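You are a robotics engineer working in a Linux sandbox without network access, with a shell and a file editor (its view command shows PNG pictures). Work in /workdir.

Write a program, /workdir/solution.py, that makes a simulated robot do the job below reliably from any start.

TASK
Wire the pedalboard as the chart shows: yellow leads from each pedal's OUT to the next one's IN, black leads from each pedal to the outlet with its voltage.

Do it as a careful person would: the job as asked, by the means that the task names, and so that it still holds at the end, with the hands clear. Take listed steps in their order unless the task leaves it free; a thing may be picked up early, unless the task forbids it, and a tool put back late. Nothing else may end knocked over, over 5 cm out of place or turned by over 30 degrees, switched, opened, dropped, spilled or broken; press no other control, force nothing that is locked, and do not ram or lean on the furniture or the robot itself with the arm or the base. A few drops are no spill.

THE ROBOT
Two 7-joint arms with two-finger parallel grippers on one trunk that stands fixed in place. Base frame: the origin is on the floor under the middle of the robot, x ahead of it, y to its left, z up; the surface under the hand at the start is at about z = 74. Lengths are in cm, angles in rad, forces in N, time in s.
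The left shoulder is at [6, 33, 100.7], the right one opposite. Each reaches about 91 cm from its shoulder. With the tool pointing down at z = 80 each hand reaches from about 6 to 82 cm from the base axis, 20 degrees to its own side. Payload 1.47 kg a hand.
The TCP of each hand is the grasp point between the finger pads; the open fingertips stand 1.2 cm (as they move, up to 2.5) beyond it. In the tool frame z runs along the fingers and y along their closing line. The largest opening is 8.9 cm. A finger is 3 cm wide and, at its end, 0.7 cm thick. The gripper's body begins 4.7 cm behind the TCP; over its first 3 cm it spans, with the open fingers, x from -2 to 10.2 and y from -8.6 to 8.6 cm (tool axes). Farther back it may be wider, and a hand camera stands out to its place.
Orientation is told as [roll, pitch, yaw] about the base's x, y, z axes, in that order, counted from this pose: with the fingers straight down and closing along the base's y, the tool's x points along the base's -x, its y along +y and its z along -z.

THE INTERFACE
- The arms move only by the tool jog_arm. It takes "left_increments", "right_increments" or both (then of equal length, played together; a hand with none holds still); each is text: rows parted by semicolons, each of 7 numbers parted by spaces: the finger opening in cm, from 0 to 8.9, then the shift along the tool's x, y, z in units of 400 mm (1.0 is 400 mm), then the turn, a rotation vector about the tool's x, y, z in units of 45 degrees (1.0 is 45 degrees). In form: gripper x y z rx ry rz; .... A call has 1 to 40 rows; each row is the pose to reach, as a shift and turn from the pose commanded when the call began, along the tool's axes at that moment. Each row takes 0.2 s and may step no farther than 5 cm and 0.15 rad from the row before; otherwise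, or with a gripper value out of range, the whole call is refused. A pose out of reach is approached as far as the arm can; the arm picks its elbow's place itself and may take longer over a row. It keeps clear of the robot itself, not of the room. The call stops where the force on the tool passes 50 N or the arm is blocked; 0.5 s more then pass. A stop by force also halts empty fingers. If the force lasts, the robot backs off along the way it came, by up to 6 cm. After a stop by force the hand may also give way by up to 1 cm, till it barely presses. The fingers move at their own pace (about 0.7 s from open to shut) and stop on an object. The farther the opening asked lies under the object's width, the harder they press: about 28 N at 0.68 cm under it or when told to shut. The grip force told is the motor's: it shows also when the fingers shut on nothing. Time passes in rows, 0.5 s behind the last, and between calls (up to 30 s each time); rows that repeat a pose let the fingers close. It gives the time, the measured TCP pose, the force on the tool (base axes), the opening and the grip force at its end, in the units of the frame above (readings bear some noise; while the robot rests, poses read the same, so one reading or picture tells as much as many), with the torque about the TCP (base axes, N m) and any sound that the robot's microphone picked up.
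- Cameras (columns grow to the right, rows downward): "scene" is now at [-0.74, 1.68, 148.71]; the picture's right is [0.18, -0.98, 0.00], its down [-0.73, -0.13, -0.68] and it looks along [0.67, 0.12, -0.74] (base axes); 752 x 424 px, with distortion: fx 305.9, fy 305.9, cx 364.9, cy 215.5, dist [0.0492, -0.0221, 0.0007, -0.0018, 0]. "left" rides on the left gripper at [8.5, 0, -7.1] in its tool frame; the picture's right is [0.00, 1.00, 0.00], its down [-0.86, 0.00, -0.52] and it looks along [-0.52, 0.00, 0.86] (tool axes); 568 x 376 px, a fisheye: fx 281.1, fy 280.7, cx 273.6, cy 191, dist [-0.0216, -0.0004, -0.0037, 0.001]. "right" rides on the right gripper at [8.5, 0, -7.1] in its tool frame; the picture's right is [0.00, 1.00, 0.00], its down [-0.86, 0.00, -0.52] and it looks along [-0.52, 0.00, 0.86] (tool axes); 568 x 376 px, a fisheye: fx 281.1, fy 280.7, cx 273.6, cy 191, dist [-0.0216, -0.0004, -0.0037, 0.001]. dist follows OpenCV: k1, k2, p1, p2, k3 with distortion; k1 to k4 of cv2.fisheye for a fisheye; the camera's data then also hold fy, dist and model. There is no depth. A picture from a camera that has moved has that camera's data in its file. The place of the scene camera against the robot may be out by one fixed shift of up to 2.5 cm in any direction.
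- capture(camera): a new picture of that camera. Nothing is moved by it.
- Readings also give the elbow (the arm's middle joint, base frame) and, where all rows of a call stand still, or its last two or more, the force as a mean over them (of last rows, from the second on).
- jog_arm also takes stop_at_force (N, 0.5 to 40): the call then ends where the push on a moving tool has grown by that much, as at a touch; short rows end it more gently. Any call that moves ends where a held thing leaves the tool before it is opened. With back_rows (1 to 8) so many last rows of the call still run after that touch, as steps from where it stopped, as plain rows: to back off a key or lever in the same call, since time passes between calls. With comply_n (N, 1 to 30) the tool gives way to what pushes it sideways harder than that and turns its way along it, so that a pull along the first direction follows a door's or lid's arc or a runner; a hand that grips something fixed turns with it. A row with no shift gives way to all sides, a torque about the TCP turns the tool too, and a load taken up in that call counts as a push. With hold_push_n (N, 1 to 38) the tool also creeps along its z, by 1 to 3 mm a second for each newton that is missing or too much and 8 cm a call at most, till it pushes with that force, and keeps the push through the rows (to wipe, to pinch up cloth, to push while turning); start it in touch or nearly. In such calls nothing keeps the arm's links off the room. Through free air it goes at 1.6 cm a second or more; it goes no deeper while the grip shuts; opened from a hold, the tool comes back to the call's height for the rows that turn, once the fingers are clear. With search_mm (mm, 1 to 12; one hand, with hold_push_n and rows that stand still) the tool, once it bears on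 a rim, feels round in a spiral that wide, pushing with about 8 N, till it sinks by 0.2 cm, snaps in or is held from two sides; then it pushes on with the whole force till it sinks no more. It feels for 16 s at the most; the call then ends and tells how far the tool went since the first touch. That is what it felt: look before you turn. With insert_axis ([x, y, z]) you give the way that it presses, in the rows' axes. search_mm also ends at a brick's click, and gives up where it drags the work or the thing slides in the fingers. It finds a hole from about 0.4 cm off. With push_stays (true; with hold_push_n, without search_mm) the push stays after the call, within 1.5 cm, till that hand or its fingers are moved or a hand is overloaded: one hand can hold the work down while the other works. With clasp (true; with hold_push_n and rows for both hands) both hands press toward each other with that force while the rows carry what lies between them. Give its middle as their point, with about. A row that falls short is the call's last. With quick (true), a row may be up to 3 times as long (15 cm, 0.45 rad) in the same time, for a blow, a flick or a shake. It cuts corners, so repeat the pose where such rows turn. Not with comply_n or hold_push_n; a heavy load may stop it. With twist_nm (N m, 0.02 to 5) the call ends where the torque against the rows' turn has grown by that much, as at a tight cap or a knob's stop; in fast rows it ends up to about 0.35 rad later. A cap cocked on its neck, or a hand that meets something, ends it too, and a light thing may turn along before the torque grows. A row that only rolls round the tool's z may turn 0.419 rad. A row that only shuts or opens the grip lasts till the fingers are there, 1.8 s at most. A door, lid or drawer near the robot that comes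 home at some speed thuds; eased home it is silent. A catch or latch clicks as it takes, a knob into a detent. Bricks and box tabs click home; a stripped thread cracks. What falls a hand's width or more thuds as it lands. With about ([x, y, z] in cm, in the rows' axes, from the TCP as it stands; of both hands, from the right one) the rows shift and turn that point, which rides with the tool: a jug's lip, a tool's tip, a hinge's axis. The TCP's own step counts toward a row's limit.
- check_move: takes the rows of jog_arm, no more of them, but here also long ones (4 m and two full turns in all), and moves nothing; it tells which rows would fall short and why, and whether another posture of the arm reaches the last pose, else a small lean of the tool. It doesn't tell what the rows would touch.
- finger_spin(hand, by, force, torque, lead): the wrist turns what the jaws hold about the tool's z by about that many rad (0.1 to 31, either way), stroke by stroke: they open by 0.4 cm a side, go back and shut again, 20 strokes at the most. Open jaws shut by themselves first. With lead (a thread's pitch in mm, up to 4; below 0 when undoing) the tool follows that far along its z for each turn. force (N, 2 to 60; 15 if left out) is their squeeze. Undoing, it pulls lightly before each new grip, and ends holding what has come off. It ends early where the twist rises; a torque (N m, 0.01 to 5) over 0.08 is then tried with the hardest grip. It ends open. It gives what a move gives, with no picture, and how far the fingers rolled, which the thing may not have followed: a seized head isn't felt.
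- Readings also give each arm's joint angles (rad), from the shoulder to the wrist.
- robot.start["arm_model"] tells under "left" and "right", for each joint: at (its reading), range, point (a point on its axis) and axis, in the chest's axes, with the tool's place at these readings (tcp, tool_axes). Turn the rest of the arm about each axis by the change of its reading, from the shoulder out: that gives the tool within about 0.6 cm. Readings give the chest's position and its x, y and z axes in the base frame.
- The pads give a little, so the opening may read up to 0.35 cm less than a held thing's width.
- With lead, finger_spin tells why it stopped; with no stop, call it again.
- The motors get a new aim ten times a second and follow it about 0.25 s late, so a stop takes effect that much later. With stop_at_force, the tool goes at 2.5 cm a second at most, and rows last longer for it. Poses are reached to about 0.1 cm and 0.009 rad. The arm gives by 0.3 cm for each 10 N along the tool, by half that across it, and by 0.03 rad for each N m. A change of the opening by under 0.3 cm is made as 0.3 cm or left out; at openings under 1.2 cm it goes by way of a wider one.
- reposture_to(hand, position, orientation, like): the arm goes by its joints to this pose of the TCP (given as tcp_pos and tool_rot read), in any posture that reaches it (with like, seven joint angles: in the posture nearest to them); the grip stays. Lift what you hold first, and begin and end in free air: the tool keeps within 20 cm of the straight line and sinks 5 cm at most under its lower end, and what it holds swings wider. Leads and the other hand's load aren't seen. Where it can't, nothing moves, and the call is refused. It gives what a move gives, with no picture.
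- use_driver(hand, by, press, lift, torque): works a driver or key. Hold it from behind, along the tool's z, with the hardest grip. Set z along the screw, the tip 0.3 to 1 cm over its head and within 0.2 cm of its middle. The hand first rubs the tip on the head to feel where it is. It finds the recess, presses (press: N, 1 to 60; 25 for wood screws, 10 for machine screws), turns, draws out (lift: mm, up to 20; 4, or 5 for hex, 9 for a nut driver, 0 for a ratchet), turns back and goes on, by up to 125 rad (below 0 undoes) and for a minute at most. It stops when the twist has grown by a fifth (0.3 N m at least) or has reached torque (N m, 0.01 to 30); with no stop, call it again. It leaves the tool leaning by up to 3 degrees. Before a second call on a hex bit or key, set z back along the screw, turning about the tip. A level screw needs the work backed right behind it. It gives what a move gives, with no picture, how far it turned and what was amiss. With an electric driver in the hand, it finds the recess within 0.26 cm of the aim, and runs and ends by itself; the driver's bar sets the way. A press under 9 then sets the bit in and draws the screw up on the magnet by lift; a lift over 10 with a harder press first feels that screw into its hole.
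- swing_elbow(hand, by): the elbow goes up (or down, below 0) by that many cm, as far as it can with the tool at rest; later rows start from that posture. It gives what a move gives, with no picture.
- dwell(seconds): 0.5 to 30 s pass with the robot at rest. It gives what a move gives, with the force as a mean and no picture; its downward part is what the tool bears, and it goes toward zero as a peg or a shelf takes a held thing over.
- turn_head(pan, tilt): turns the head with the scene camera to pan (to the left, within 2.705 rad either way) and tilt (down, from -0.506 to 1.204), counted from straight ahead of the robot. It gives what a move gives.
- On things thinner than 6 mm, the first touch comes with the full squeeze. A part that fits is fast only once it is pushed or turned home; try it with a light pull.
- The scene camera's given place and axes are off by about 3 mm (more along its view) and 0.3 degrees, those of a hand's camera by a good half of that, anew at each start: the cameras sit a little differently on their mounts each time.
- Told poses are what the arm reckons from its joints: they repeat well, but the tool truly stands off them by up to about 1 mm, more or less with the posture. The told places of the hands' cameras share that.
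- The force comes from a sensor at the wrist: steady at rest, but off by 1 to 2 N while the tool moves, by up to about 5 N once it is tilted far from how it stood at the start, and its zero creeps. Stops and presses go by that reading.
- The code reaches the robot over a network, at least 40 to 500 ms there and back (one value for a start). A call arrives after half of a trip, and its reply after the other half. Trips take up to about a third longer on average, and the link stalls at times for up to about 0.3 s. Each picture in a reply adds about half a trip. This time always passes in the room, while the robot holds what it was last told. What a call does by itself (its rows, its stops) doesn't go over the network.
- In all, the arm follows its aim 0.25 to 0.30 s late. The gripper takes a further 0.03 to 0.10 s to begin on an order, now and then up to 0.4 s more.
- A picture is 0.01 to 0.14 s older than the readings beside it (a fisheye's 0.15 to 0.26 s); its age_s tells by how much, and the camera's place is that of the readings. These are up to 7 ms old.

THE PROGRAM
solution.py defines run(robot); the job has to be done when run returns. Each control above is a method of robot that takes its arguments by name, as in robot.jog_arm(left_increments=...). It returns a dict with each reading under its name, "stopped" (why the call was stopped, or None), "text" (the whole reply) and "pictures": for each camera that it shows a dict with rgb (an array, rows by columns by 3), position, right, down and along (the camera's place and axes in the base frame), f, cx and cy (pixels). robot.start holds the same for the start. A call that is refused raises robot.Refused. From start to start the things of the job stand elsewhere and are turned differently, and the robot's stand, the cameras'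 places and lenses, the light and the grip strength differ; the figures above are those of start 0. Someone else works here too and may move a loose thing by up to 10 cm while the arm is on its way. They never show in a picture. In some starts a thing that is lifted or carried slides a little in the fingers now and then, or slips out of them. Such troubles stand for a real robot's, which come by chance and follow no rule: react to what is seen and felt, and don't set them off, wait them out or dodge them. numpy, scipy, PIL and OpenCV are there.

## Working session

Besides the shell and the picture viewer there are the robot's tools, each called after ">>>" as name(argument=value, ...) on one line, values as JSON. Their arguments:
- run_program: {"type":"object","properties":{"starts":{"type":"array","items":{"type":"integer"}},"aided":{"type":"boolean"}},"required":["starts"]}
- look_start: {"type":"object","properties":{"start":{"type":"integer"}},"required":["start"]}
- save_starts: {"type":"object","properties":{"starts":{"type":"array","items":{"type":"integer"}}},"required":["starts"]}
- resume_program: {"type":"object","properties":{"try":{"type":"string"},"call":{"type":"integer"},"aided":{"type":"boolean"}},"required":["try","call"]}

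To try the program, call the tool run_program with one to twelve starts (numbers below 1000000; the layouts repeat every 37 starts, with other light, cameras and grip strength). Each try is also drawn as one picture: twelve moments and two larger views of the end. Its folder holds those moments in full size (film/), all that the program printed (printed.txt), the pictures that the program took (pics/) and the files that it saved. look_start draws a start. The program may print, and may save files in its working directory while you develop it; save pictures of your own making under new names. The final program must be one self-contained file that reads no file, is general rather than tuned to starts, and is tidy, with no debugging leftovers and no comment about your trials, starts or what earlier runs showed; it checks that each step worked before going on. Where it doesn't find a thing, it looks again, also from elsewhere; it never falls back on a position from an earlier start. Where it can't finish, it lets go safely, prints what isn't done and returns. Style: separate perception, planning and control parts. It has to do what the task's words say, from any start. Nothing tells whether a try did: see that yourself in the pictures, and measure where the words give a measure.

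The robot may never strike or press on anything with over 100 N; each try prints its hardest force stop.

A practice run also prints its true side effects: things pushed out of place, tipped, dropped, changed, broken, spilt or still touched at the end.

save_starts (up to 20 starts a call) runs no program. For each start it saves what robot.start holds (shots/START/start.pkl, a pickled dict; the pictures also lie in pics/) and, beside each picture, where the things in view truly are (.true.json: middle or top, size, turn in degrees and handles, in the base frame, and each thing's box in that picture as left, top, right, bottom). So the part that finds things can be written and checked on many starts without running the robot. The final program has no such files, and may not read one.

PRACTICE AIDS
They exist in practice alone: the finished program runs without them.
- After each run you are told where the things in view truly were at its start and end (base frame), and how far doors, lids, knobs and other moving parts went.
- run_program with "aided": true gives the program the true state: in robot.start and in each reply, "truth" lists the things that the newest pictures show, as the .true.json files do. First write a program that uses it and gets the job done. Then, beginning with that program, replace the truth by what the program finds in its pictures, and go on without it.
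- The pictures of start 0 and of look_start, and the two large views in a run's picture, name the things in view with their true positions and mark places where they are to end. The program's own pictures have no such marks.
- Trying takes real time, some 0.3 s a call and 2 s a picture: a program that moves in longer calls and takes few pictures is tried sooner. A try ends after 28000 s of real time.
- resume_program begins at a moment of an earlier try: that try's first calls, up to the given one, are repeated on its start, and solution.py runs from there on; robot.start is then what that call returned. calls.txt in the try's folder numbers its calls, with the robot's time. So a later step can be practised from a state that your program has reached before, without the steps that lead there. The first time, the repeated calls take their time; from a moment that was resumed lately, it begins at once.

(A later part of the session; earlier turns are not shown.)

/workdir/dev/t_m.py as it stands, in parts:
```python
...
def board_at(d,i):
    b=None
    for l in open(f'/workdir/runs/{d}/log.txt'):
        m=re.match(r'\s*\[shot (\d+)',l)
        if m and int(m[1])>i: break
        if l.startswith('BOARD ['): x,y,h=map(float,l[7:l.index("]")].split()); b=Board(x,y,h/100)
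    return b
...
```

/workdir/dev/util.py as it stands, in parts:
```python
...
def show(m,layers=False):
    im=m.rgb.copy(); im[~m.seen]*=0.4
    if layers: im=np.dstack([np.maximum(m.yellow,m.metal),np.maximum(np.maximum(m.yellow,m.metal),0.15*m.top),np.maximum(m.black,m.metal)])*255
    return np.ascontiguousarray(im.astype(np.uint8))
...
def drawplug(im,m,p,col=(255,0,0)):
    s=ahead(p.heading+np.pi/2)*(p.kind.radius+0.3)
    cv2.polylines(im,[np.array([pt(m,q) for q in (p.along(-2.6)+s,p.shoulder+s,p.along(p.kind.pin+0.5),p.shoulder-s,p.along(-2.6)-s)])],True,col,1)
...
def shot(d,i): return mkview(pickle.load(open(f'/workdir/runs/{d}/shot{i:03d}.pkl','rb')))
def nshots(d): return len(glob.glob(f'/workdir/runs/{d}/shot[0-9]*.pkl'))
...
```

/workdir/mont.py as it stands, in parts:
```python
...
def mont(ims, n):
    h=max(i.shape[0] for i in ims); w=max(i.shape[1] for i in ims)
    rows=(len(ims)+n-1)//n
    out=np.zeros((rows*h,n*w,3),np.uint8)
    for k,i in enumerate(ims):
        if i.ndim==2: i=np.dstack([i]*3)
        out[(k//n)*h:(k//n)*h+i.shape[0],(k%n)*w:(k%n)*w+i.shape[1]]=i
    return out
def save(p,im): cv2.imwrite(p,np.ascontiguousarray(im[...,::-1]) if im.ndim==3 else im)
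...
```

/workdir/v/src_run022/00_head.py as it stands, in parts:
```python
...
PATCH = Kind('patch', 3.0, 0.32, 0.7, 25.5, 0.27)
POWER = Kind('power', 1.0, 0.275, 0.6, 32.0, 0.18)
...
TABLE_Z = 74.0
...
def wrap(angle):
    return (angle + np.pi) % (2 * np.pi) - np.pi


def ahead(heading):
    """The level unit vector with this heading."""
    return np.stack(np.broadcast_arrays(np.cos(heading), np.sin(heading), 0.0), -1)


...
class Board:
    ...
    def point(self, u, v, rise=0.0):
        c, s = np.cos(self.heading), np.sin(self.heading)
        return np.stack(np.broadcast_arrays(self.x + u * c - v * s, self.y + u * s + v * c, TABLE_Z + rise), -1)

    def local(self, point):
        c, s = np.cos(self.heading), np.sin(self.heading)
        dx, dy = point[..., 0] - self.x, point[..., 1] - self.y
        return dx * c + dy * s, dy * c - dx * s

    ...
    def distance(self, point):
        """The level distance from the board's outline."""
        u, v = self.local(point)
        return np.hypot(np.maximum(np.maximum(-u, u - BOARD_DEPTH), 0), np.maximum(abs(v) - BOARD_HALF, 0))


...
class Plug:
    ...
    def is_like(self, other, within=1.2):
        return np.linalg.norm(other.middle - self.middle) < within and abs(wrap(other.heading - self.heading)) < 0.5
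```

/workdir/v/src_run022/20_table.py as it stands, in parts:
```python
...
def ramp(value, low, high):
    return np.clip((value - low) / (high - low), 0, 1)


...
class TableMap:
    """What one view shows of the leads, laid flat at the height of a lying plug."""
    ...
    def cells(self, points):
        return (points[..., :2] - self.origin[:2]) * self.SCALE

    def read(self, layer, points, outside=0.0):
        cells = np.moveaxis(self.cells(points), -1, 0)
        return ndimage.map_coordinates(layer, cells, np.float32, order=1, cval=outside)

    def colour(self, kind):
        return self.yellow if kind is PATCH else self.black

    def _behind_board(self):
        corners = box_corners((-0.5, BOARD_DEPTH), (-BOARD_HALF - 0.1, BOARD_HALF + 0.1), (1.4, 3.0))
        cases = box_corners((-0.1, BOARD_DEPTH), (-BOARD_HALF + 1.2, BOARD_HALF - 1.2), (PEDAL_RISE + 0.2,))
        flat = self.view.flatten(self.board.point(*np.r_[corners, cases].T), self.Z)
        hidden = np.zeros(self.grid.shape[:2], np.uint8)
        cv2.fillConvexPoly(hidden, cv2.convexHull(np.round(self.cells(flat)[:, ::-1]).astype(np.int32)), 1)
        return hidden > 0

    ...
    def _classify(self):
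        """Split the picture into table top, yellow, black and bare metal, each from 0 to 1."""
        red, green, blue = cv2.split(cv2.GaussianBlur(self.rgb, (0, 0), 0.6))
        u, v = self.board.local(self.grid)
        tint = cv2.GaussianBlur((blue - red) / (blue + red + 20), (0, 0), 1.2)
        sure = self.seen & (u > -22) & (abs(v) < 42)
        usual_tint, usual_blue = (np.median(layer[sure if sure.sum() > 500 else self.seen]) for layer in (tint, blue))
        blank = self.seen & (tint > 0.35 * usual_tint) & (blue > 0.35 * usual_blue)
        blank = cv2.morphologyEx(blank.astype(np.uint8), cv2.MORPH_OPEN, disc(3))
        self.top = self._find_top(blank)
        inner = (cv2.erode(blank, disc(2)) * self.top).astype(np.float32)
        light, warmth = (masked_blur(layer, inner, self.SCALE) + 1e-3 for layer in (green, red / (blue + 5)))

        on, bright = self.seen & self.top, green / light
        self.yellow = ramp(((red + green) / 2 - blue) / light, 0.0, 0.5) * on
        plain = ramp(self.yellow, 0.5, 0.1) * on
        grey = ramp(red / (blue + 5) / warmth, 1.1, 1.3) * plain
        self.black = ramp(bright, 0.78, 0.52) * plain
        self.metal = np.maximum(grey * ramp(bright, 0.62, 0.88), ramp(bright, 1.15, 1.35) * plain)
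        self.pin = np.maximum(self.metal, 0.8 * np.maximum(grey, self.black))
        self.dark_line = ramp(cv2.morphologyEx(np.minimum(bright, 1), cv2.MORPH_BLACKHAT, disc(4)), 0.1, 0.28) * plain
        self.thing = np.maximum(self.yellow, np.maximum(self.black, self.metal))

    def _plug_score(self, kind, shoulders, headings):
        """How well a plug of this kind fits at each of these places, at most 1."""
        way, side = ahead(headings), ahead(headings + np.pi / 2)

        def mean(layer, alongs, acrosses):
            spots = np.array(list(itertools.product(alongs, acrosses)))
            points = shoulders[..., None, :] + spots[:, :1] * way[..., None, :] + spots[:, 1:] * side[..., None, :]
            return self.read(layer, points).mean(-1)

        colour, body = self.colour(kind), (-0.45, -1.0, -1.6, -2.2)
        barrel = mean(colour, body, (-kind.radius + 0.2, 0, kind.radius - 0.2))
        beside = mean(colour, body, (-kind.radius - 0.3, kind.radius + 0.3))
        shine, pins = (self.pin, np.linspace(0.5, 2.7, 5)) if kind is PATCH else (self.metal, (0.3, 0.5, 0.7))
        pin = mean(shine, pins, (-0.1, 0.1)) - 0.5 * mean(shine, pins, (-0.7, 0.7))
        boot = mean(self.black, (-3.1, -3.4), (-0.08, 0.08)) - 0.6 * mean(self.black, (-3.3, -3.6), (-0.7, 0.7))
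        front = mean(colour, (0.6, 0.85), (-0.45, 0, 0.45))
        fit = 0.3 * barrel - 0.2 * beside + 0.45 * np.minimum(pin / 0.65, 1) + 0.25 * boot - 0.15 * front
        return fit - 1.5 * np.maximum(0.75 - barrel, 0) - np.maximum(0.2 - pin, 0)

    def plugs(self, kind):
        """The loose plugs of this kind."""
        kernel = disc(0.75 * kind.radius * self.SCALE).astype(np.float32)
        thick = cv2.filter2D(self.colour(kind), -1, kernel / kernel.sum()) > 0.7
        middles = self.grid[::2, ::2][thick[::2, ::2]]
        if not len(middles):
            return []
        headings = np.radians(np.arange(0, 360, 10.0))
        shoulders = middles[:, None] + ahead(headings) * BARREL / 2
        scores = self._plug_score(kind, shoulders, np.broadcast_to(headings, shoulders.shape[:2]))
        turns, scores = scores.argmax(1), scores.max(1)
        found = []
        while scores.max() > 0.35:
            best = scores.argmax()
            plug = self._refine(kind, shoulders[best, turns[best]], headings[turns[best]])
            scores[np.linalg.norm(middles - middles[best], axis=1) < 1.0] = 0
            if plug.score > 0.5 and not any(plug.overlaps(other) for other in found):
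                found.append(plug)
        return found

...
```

View /workdir/v/a.png

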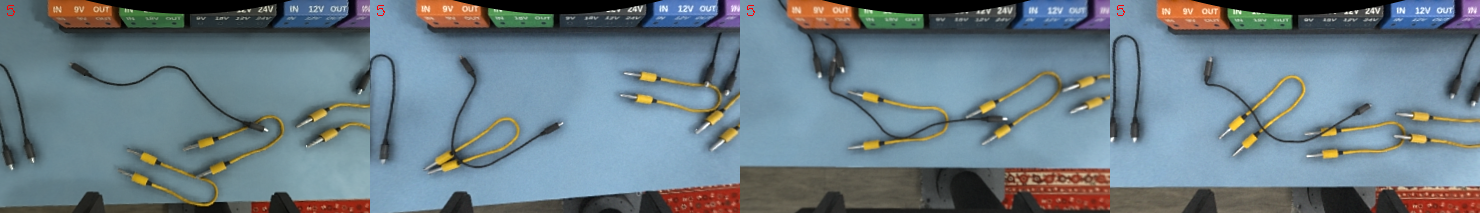

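```bash
cd /workdir && cat > dev/t_g.py <<'E'
from dev.t_m import *
# specs run:shot:u:v
ims=[]
for spec in sys.argv[1:]:
    d,i,u,v=spec.split(':'); d=d.replace('s','_start'); i=int(i); b=board_at(d,i); m=TableMap(shot(d,i),b)
    c=m.cells(b.point(float(u),float(v))).astype(int); r=36
    ps=m.plugs(POWER)
    print(spec,[(np.array(b.local(p.middle)).round(1).tolist(),round(float(p.score),2)) for p in ps])
    for im in (show(m),show(m,True)):
        ims.append(cv2.resize(up(im[c[0]-r:c[0]+r,c[1]-r:c[1]+r]),None,fx=3,fy=3,interpolation=cv2.INTER_NEAREST))
save('v/a.png',mont(ims,6))
E
grep -n -E "shot (4[6-9]|5[0-4]) |MATE|HOVER|grasp|FIRST" runs/022_start0/log.txt | grep -A14 "shot 46" | cut -c1-200
```

```text
462:  [shot 46 call 288]
463:  MATE? [-8.13 22.54] -3.12 score 0.98 cost 21.29 rival 25.00 True
464:  MATE? [-16.49  15.04] 0.87 score 0.97 cost 10.30 rival 20.01 False
465:  MATE? [-9.56 17.66] 2.09 score 0.89 cost 21.26 rival 24.99 False
466:  MATE? [-9.1  19.02] -3.12 score 0.83 cost 27.14 rival 14.29 False
469:  [shot 47 call 290]
470:  MATE? [-8.25 22.69] -3.09 score 0.99 cost 37.19 rival 13.53 True
471:  MATE? [-16.36  15.2 ] 0.85 score 0.94 cost 11.79 rival 13.27 False
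472:  MATE? [-8.53 19.21] -2.98 score 0.93 cost 27.98 rival 25.00 False
473:  MATE? [-5.71 19.68] -2.35 score 0.61 cost 30.04 rival 25.00 False
475:  grasp None
479:  [shot 48 call 293]
491:  [shot 49 call 303]
492:  MATE? [-8.25 22.69] -3.08 score 0.93 cost 47.48 rival 25.00 True
493:  MATE? [-8.7  20.27] 3.02 score 0.73 cost 59.89 rival 25.00 False
```

```bash
cd /workdir && sed -n 491,540p runs/022_start0/log.txt | grep -E "shot|MATE|HOVER|grasp|FIRST|LINK|TUG" | cut -c1-200; python -m dev.t_mm 022s0:49 50 52 
```

```text
  [shot 49 call 303]
  MATE? [-8.25 22.69] -3.08 score 0.93 cost 47.48 rival 25.00 True
  MATE? [-8.7  20.27] 3.02 score 0.73 cost 59.89 rival 25.00 False
  [shot 50 call 305]
  MATE? [-8.19 22.68] -3.06 score 0.95 cost 17.21 rival 8.31 True
  MATE? [-8.61 20.26] 2.99 score 0.94 cost 34.45 rival 8.02 False
  [shot 51 call 307]
  MATE? [-7.92 22.63] 3.12 score 0.96 cost 48.55 rival 25.00 True
  MATE? [-15.09  28.33] 0.26 score 0.99 cost 12.33 rival 25.00 False
  grasp ('left', np.float64(0.0), np.True_, np.float64(0.22718531869177386))
  [shot 52 call 310]
HOVER [] []
LINK ('FUZZ 9V', 'POWER 9V') attempt 5 empty ['POWER 9V']
  [shot 53 call 314]
  MATE? [-8.57 20.3 ] 3.00 score 0.90 cost 56.92 rival 25.00 False
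  MATE? [-8.07 22.72] -3.08 score 0.94 cost 46.93 rival 11.25 True
  MATE? [-15.02  28.33] 0.25 score 0.94 cost 10.52 rival 13.35 False
  [shot 54 call 316]
  MATE? [-8.19 22.7 ] -3.07 score 0.94 cost 19.86 rival 9.13 True
  MATE? [-7.17 20.04] -3.01 score 0.75 cost 25.35 rival 8.38 True
  [shot 55 call 318]
  MATE? [-7.97 22.6 ] 3.13 score 0.97 cost 52.73 rival 25.00 True
  MATE? [-15.21  28.35] 0.29 score 0.98 cost 12.01 rival 25.00 False
  grasp ('left', np.float64(0.0), np.True_, np.float64(1.2267691835380865))
  [shot 56 call 321]
HOVER [] []
LINK ('FUZZ 9V', 'POWER 9V') attempt 6 empty ['POWER 9V']
  [shot 57 call 326]
```

View /workdir/v/a.png

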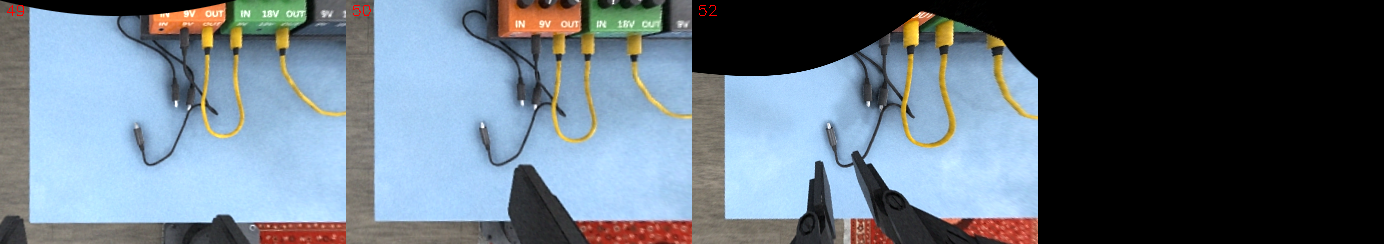

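```bash
cd /workdir && python -m dev.t_g 022s0:49:-15:28 022s0:50:-15:28 022s0:52:-15:28
```

```text
022s0:49:-15:28 [([-8.3, 22.8], 0.93), ([-6.4, 20.2], 0.58), ([-8.8, 20.4], 0.7)]
022s0:50:-15:28 [([-8.7, 20.4], 0.92), ([-8.3, 22.8], 0.96)]
022s0:52:-15:28 [([-8.4, 22.9], 0.87), ([-8.8, 21.3], 0.77), ([-10.2, 20.6], 0.82), ([-7.4, 19.9], 0.53)]
```

View /workdir/v/a.png

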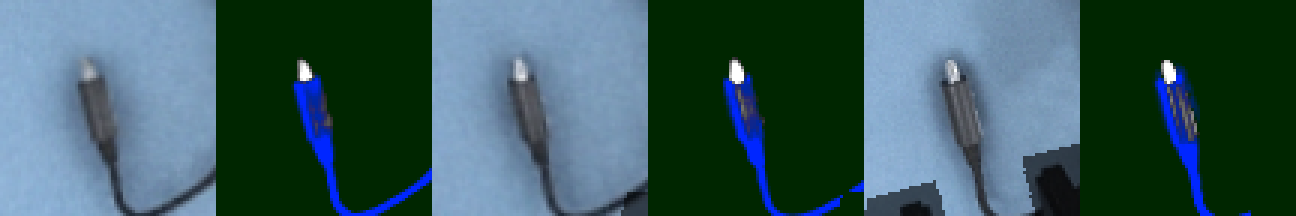

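```bash
cd /workdir && cp -r src v/src_run024 && python - <<'E'
import re
p='src/20_table.py'; s=open(p).read()
s=s.replace("""        self.pin = np.maximum(self.metal, 0.8 * np.maximum(grey, self.black))
""","""        self.pin = np.maximum(self.metal, 0.8 * np.maximum(grey, self.black))
        self.glossy_black = np.maximum(self.black, grey * ramp(bright, 1.0, 0.8))
""")
s=s.replace("""        barrel = mean(colour, body, (-kind.radius + 0.2, 0, kind.radius - 0.2))
""","""        barrel = mean(self.barrel(kind), body, (-kind.radius + 0.2, 0, kind.radius - 0.2))
""")
s=s.replace("thick = cv2.filter2D(self.colour(kind), -1,","thick = cv2.filter2D(self.barrel(kind), -1,")
s=s.replace("""    def _behind_board(self):""","""    def barrel(self, kind):
        return self.yellow if kind is PATCH else self.glossy_black

    def _behind_board(self):""")
open(p,'w').write(s)
E
cat > dev/t_reg.py <<'E'
from dev.t_m import *
import random
random.seed(int(sys.argv[1]))
ds=sorted(glob.glob('runs/019_*')+glob.glob('runs/02[1-4]_*')); specs=[]
for d in ds:
    d=d[5:]
    for i in range(2,nshots(d)): specs.append((d,i))
random.shuffle(specs); ims=[]; n=0; sh=[]
specs=[('022_start0',52),('022_start0',49)]+specs
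for d,i in specs[:int(sys.argv[2])]:
    b=board_at(d,i)
    if b is None: continue
    v=shot(d,i)
    if v.position[2]>TABLE_Z+45: continue
    m=TableMap(v,b); new=[p for p in m.plugs(POWER) if p.score>0.6]
    m.glossy_black=m.black; old=[p for p in m.plugs(POWER) if p.score>0.6]
    for p in new:
        n+=1
        o=[q for q in old if q.is_like(p)]
        if o and p.score>0.8: sh.append((p.middle-o[0].middle)@ahead(p.heading))
        if not o or p.score-o[0].score>0.12:
            c=m.cells(p.middle).astype(int); r=30; im=show(m); drawplug(im,m,p)
            if min(c)<r: continue
            t=cv2.resize(up(im[c[0]-r:c[0]+r,c[1]-r:c[1]+r]),(120,120)); cv2.putText(t,f'{p.score:.2f} {o[0].score if o else 0:.2f}',(2,12),0,0.45,(255,0,0),1); ims.append(t)
    for q in old:
        if not any(q.is_like(p) for p in new): print('lost',d,i,q.score)
print(n,len(ims),np.mean(sh),np.std(sh),np.abs(sh).max())
save('v/a.png',mont(ims[:48],12))
E
time python -m dev.t_reg 1 200
```

```text
lost 022_start0 57 0.68418676
lost 022_start7 6 0.7238347
lost 022_start24 77 0.7915464
lost 022_start0 40 0.67340297
lost 022_start7 53 0.83606386
lost 019_start13 85 0.66194093
498 77 0.020700551524477445 0.09445618152017157 1.016655043130519
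real	0m33.124s
user	0m32.844s
sys	0m1.204s
```

View /workdir/v/a.png

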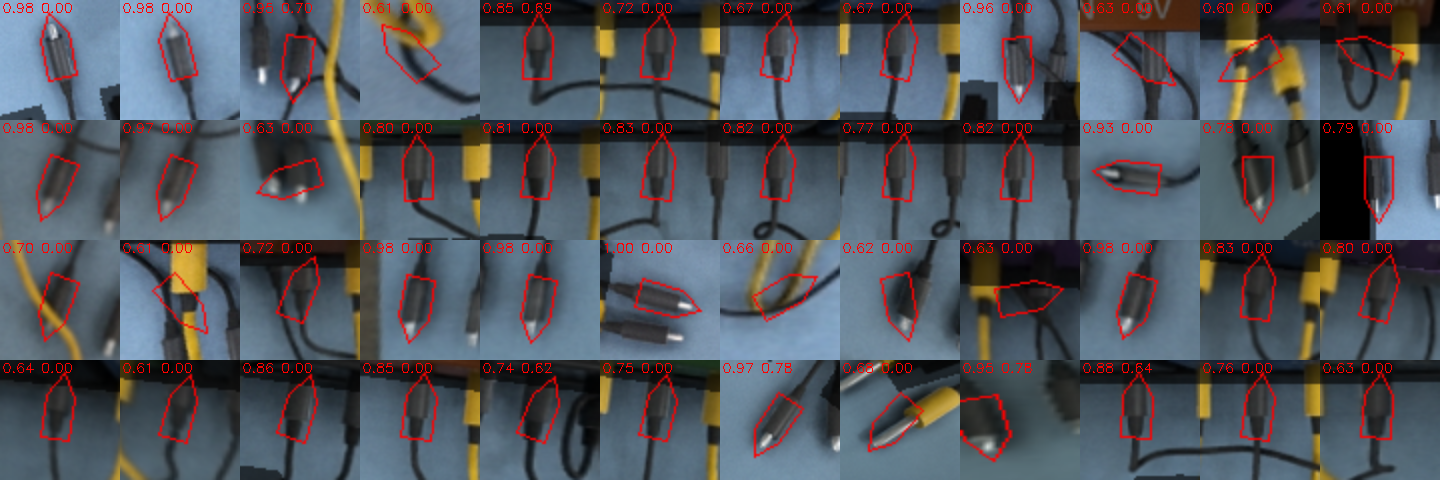

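```bash
cd /workdir && python - <<'E'
p='src/20_table.py'; s=open(p).read()
s=s.replace("""        pin = mean(shine, pins, (-0.1, 0.1)) - 0.5 * mean(shine, pins, (-0.7, 0.7))
""","""        pin = mean(shine, pins, (-0.1, 0.1)) - 0.5 * mean(shine, pins, (-0.7, 0.7))
        if kind is POWER:
            pin -= 0.5 * mean(shine, body, (-0.1, 0.1))
""")
s=s.replace("""        beside = mean(colour, body,""","""        beside = mean(self.barrel(kind), body,""")
open(p,'w').write(s)
E
sed -i 's/^    for q in old:/    for q in old:\n        if not any(q.is_like(p) for p in new) and q.score>0.75:\n            c=m.cells(q.middle).astype(int); r=30; im=show(m); drawplug(im,m,q,(0,255,0)); ims.insert(0,cv2.resize(up(im[c[0]-r:c[0]+r,c[1]-r:c[1]+r]),(120,120)))/' dev/t_reg.py; python -m dev.t_reg 1 200
```

```text
lost 022_start0 109 0.65803325
lost 022_start26 32 0.6018044
lost 022_start0 57 0.6702856
lost 022_start0 26 0.6214436
lost 022_start7 6 0.69683707
lost 022_start7 25 0.8304646
lost 022_start24 77 0.7917767
lost 022_start0 40 0.66312134
lost 022_start24 169 0.60399765
lost 022_start7 30 0.7810713
lost 022_start7 53 0.836064
lost 019_start13 85 0.6619405
487 75 0.014576354686081514 0.08794870176613194 1.0104274629997607
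```

View /workdir/v/a.png

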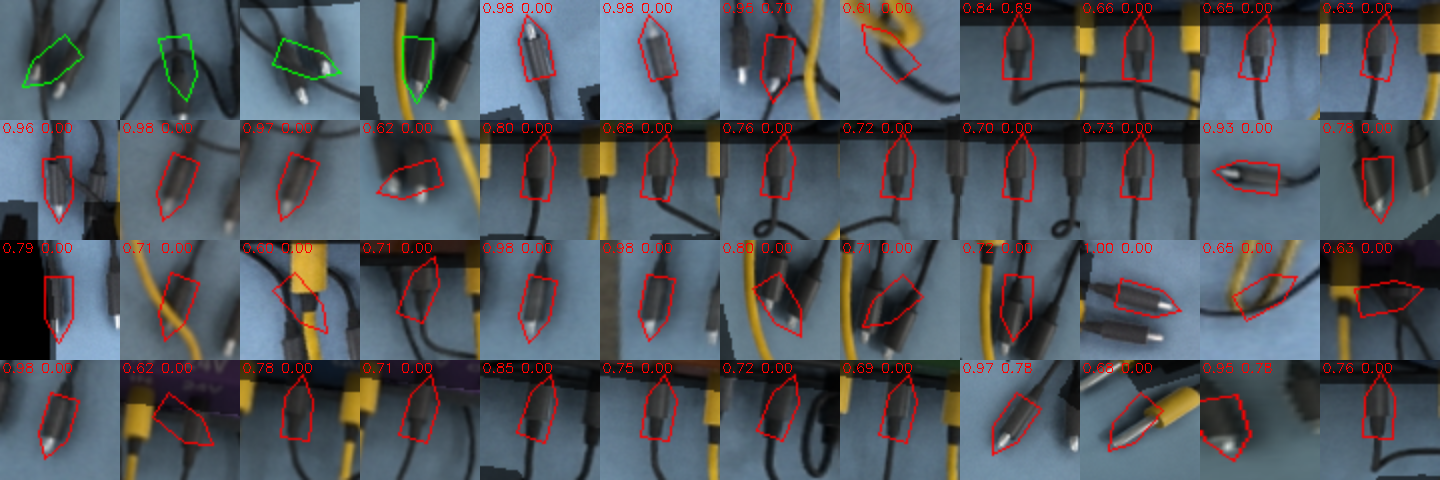

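```bash
cd /workdir && python - <<'E'
p='src/20_table.py'; s=open(p).read()
s=s.replace("""        if kind is POWER:
            pin -= 0.5 * mean(shine, body, (-0.1, 0.1))
""","")
s=s.replace("""        beside = mean(self.barrel(kind), body,""","""        beside = mean(colour, body,""")
s=s.replace("front = mean(colour, (0.6, 0.85), (-0.45, 0, 0.45))","front = mean(self.barrel(kind), (0.6, 0.85), (-0.45, 0, 0.45))")
open(p,'w').write(s)
E
python - <<'E'
p='/workdir/dev/t_reg.py'; s=open(p).read()
s=s.replace("new=[p for p in m.plugs(POWER) if p.score>0.6]","new=[p for p in m.plugs(POWER) if p.score>0.65 and not (b.distance(p.middle)<6.5 and abs(wrap(p.heading-b.heading))<0.6)]")
s=s.replace("old=[p for p in m.plugs(POWER) if p.score>0.6]","old=[p for p in m.plugs(POWER) if p.score>0.65 and not (b.distance(p.middle)<6.5 and abs(wrap(p.heading-b.heading))<0.6)]")
open(p,'w').write(s)
E
python -m dev.t_reg 2 400
```

```text
lost 023_start26 13 0.8349846
lost 019_start26 41 0.8752612
lost 019_start0 66 0.6654793
lost 022_start24 55 0.74450564
lost 019_start1 12 0.8453569
lost 019_start1 12 0.7609924
lost 022_start26 32 0.8177252
lost 022_start24 31 0.86072344
lost 022_start0 122 0.7073623
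lost 022_start0 57 0.68418676
lost 022_start0 74 0.95946074
lost 022_start24 41 0.7742136
lost 022_start7 5 0.6911747
lost 022_start7 18 0.83978313
lost 022_start7 90 0.69588494
710 54 0.030317896573122692 0.08191240284559624 1.0324046445475528
```

View /workdir/v/a.png

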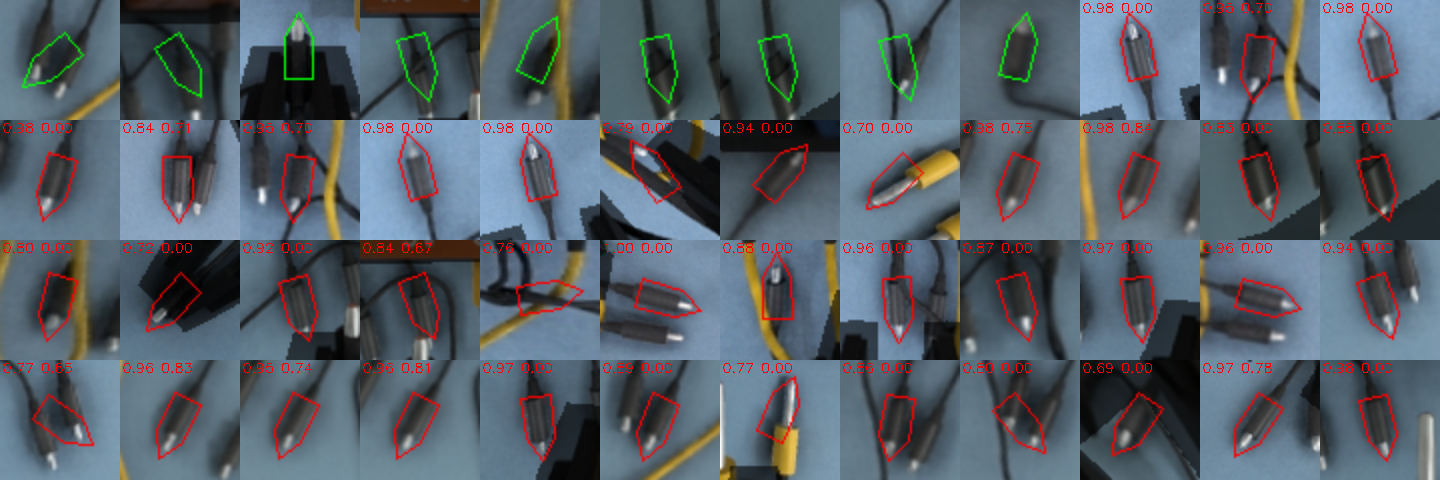

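```bash
cd /workdir && python - <<'E'
from dev.t_m import *
d,i='023_start26',13
b=board_at(d,i); m=TableMap(shot(d,i),b)
for k in range(2):
    print([(np.array(b.local(p.middle)).round(1).tolist(),round(p.heading-b.heading,2),round(float(p.score),2)) for p in m.plugs(POWER)])
    m.glossy_black=m.black
E
```

```text
[([-15.6, 1.5], np.float64(2.39), 0.95), ([-14.4, -38.9], np.float64(2.96), 0.94), ([-1.9, -4.2], np.float64(-0.69), 0.94), ([-13.4, -35.0], np.float64(2.96), 0.93), ([-6.5, 22.0], np.float64(-0.21), 0.89)]
[([-15.6, 1.5], np.float64(2.4), 0.96), ([-14.4, -38.9], np.float64(2.96), 0.94), ([-13.4, -35.0], np.float64(2.95), 0.93), ([-6.8, 22.1], np.float64(-0.19), 0.83), ([-2.7, -3.6], np.float64(-0.73), 0.54)]
```

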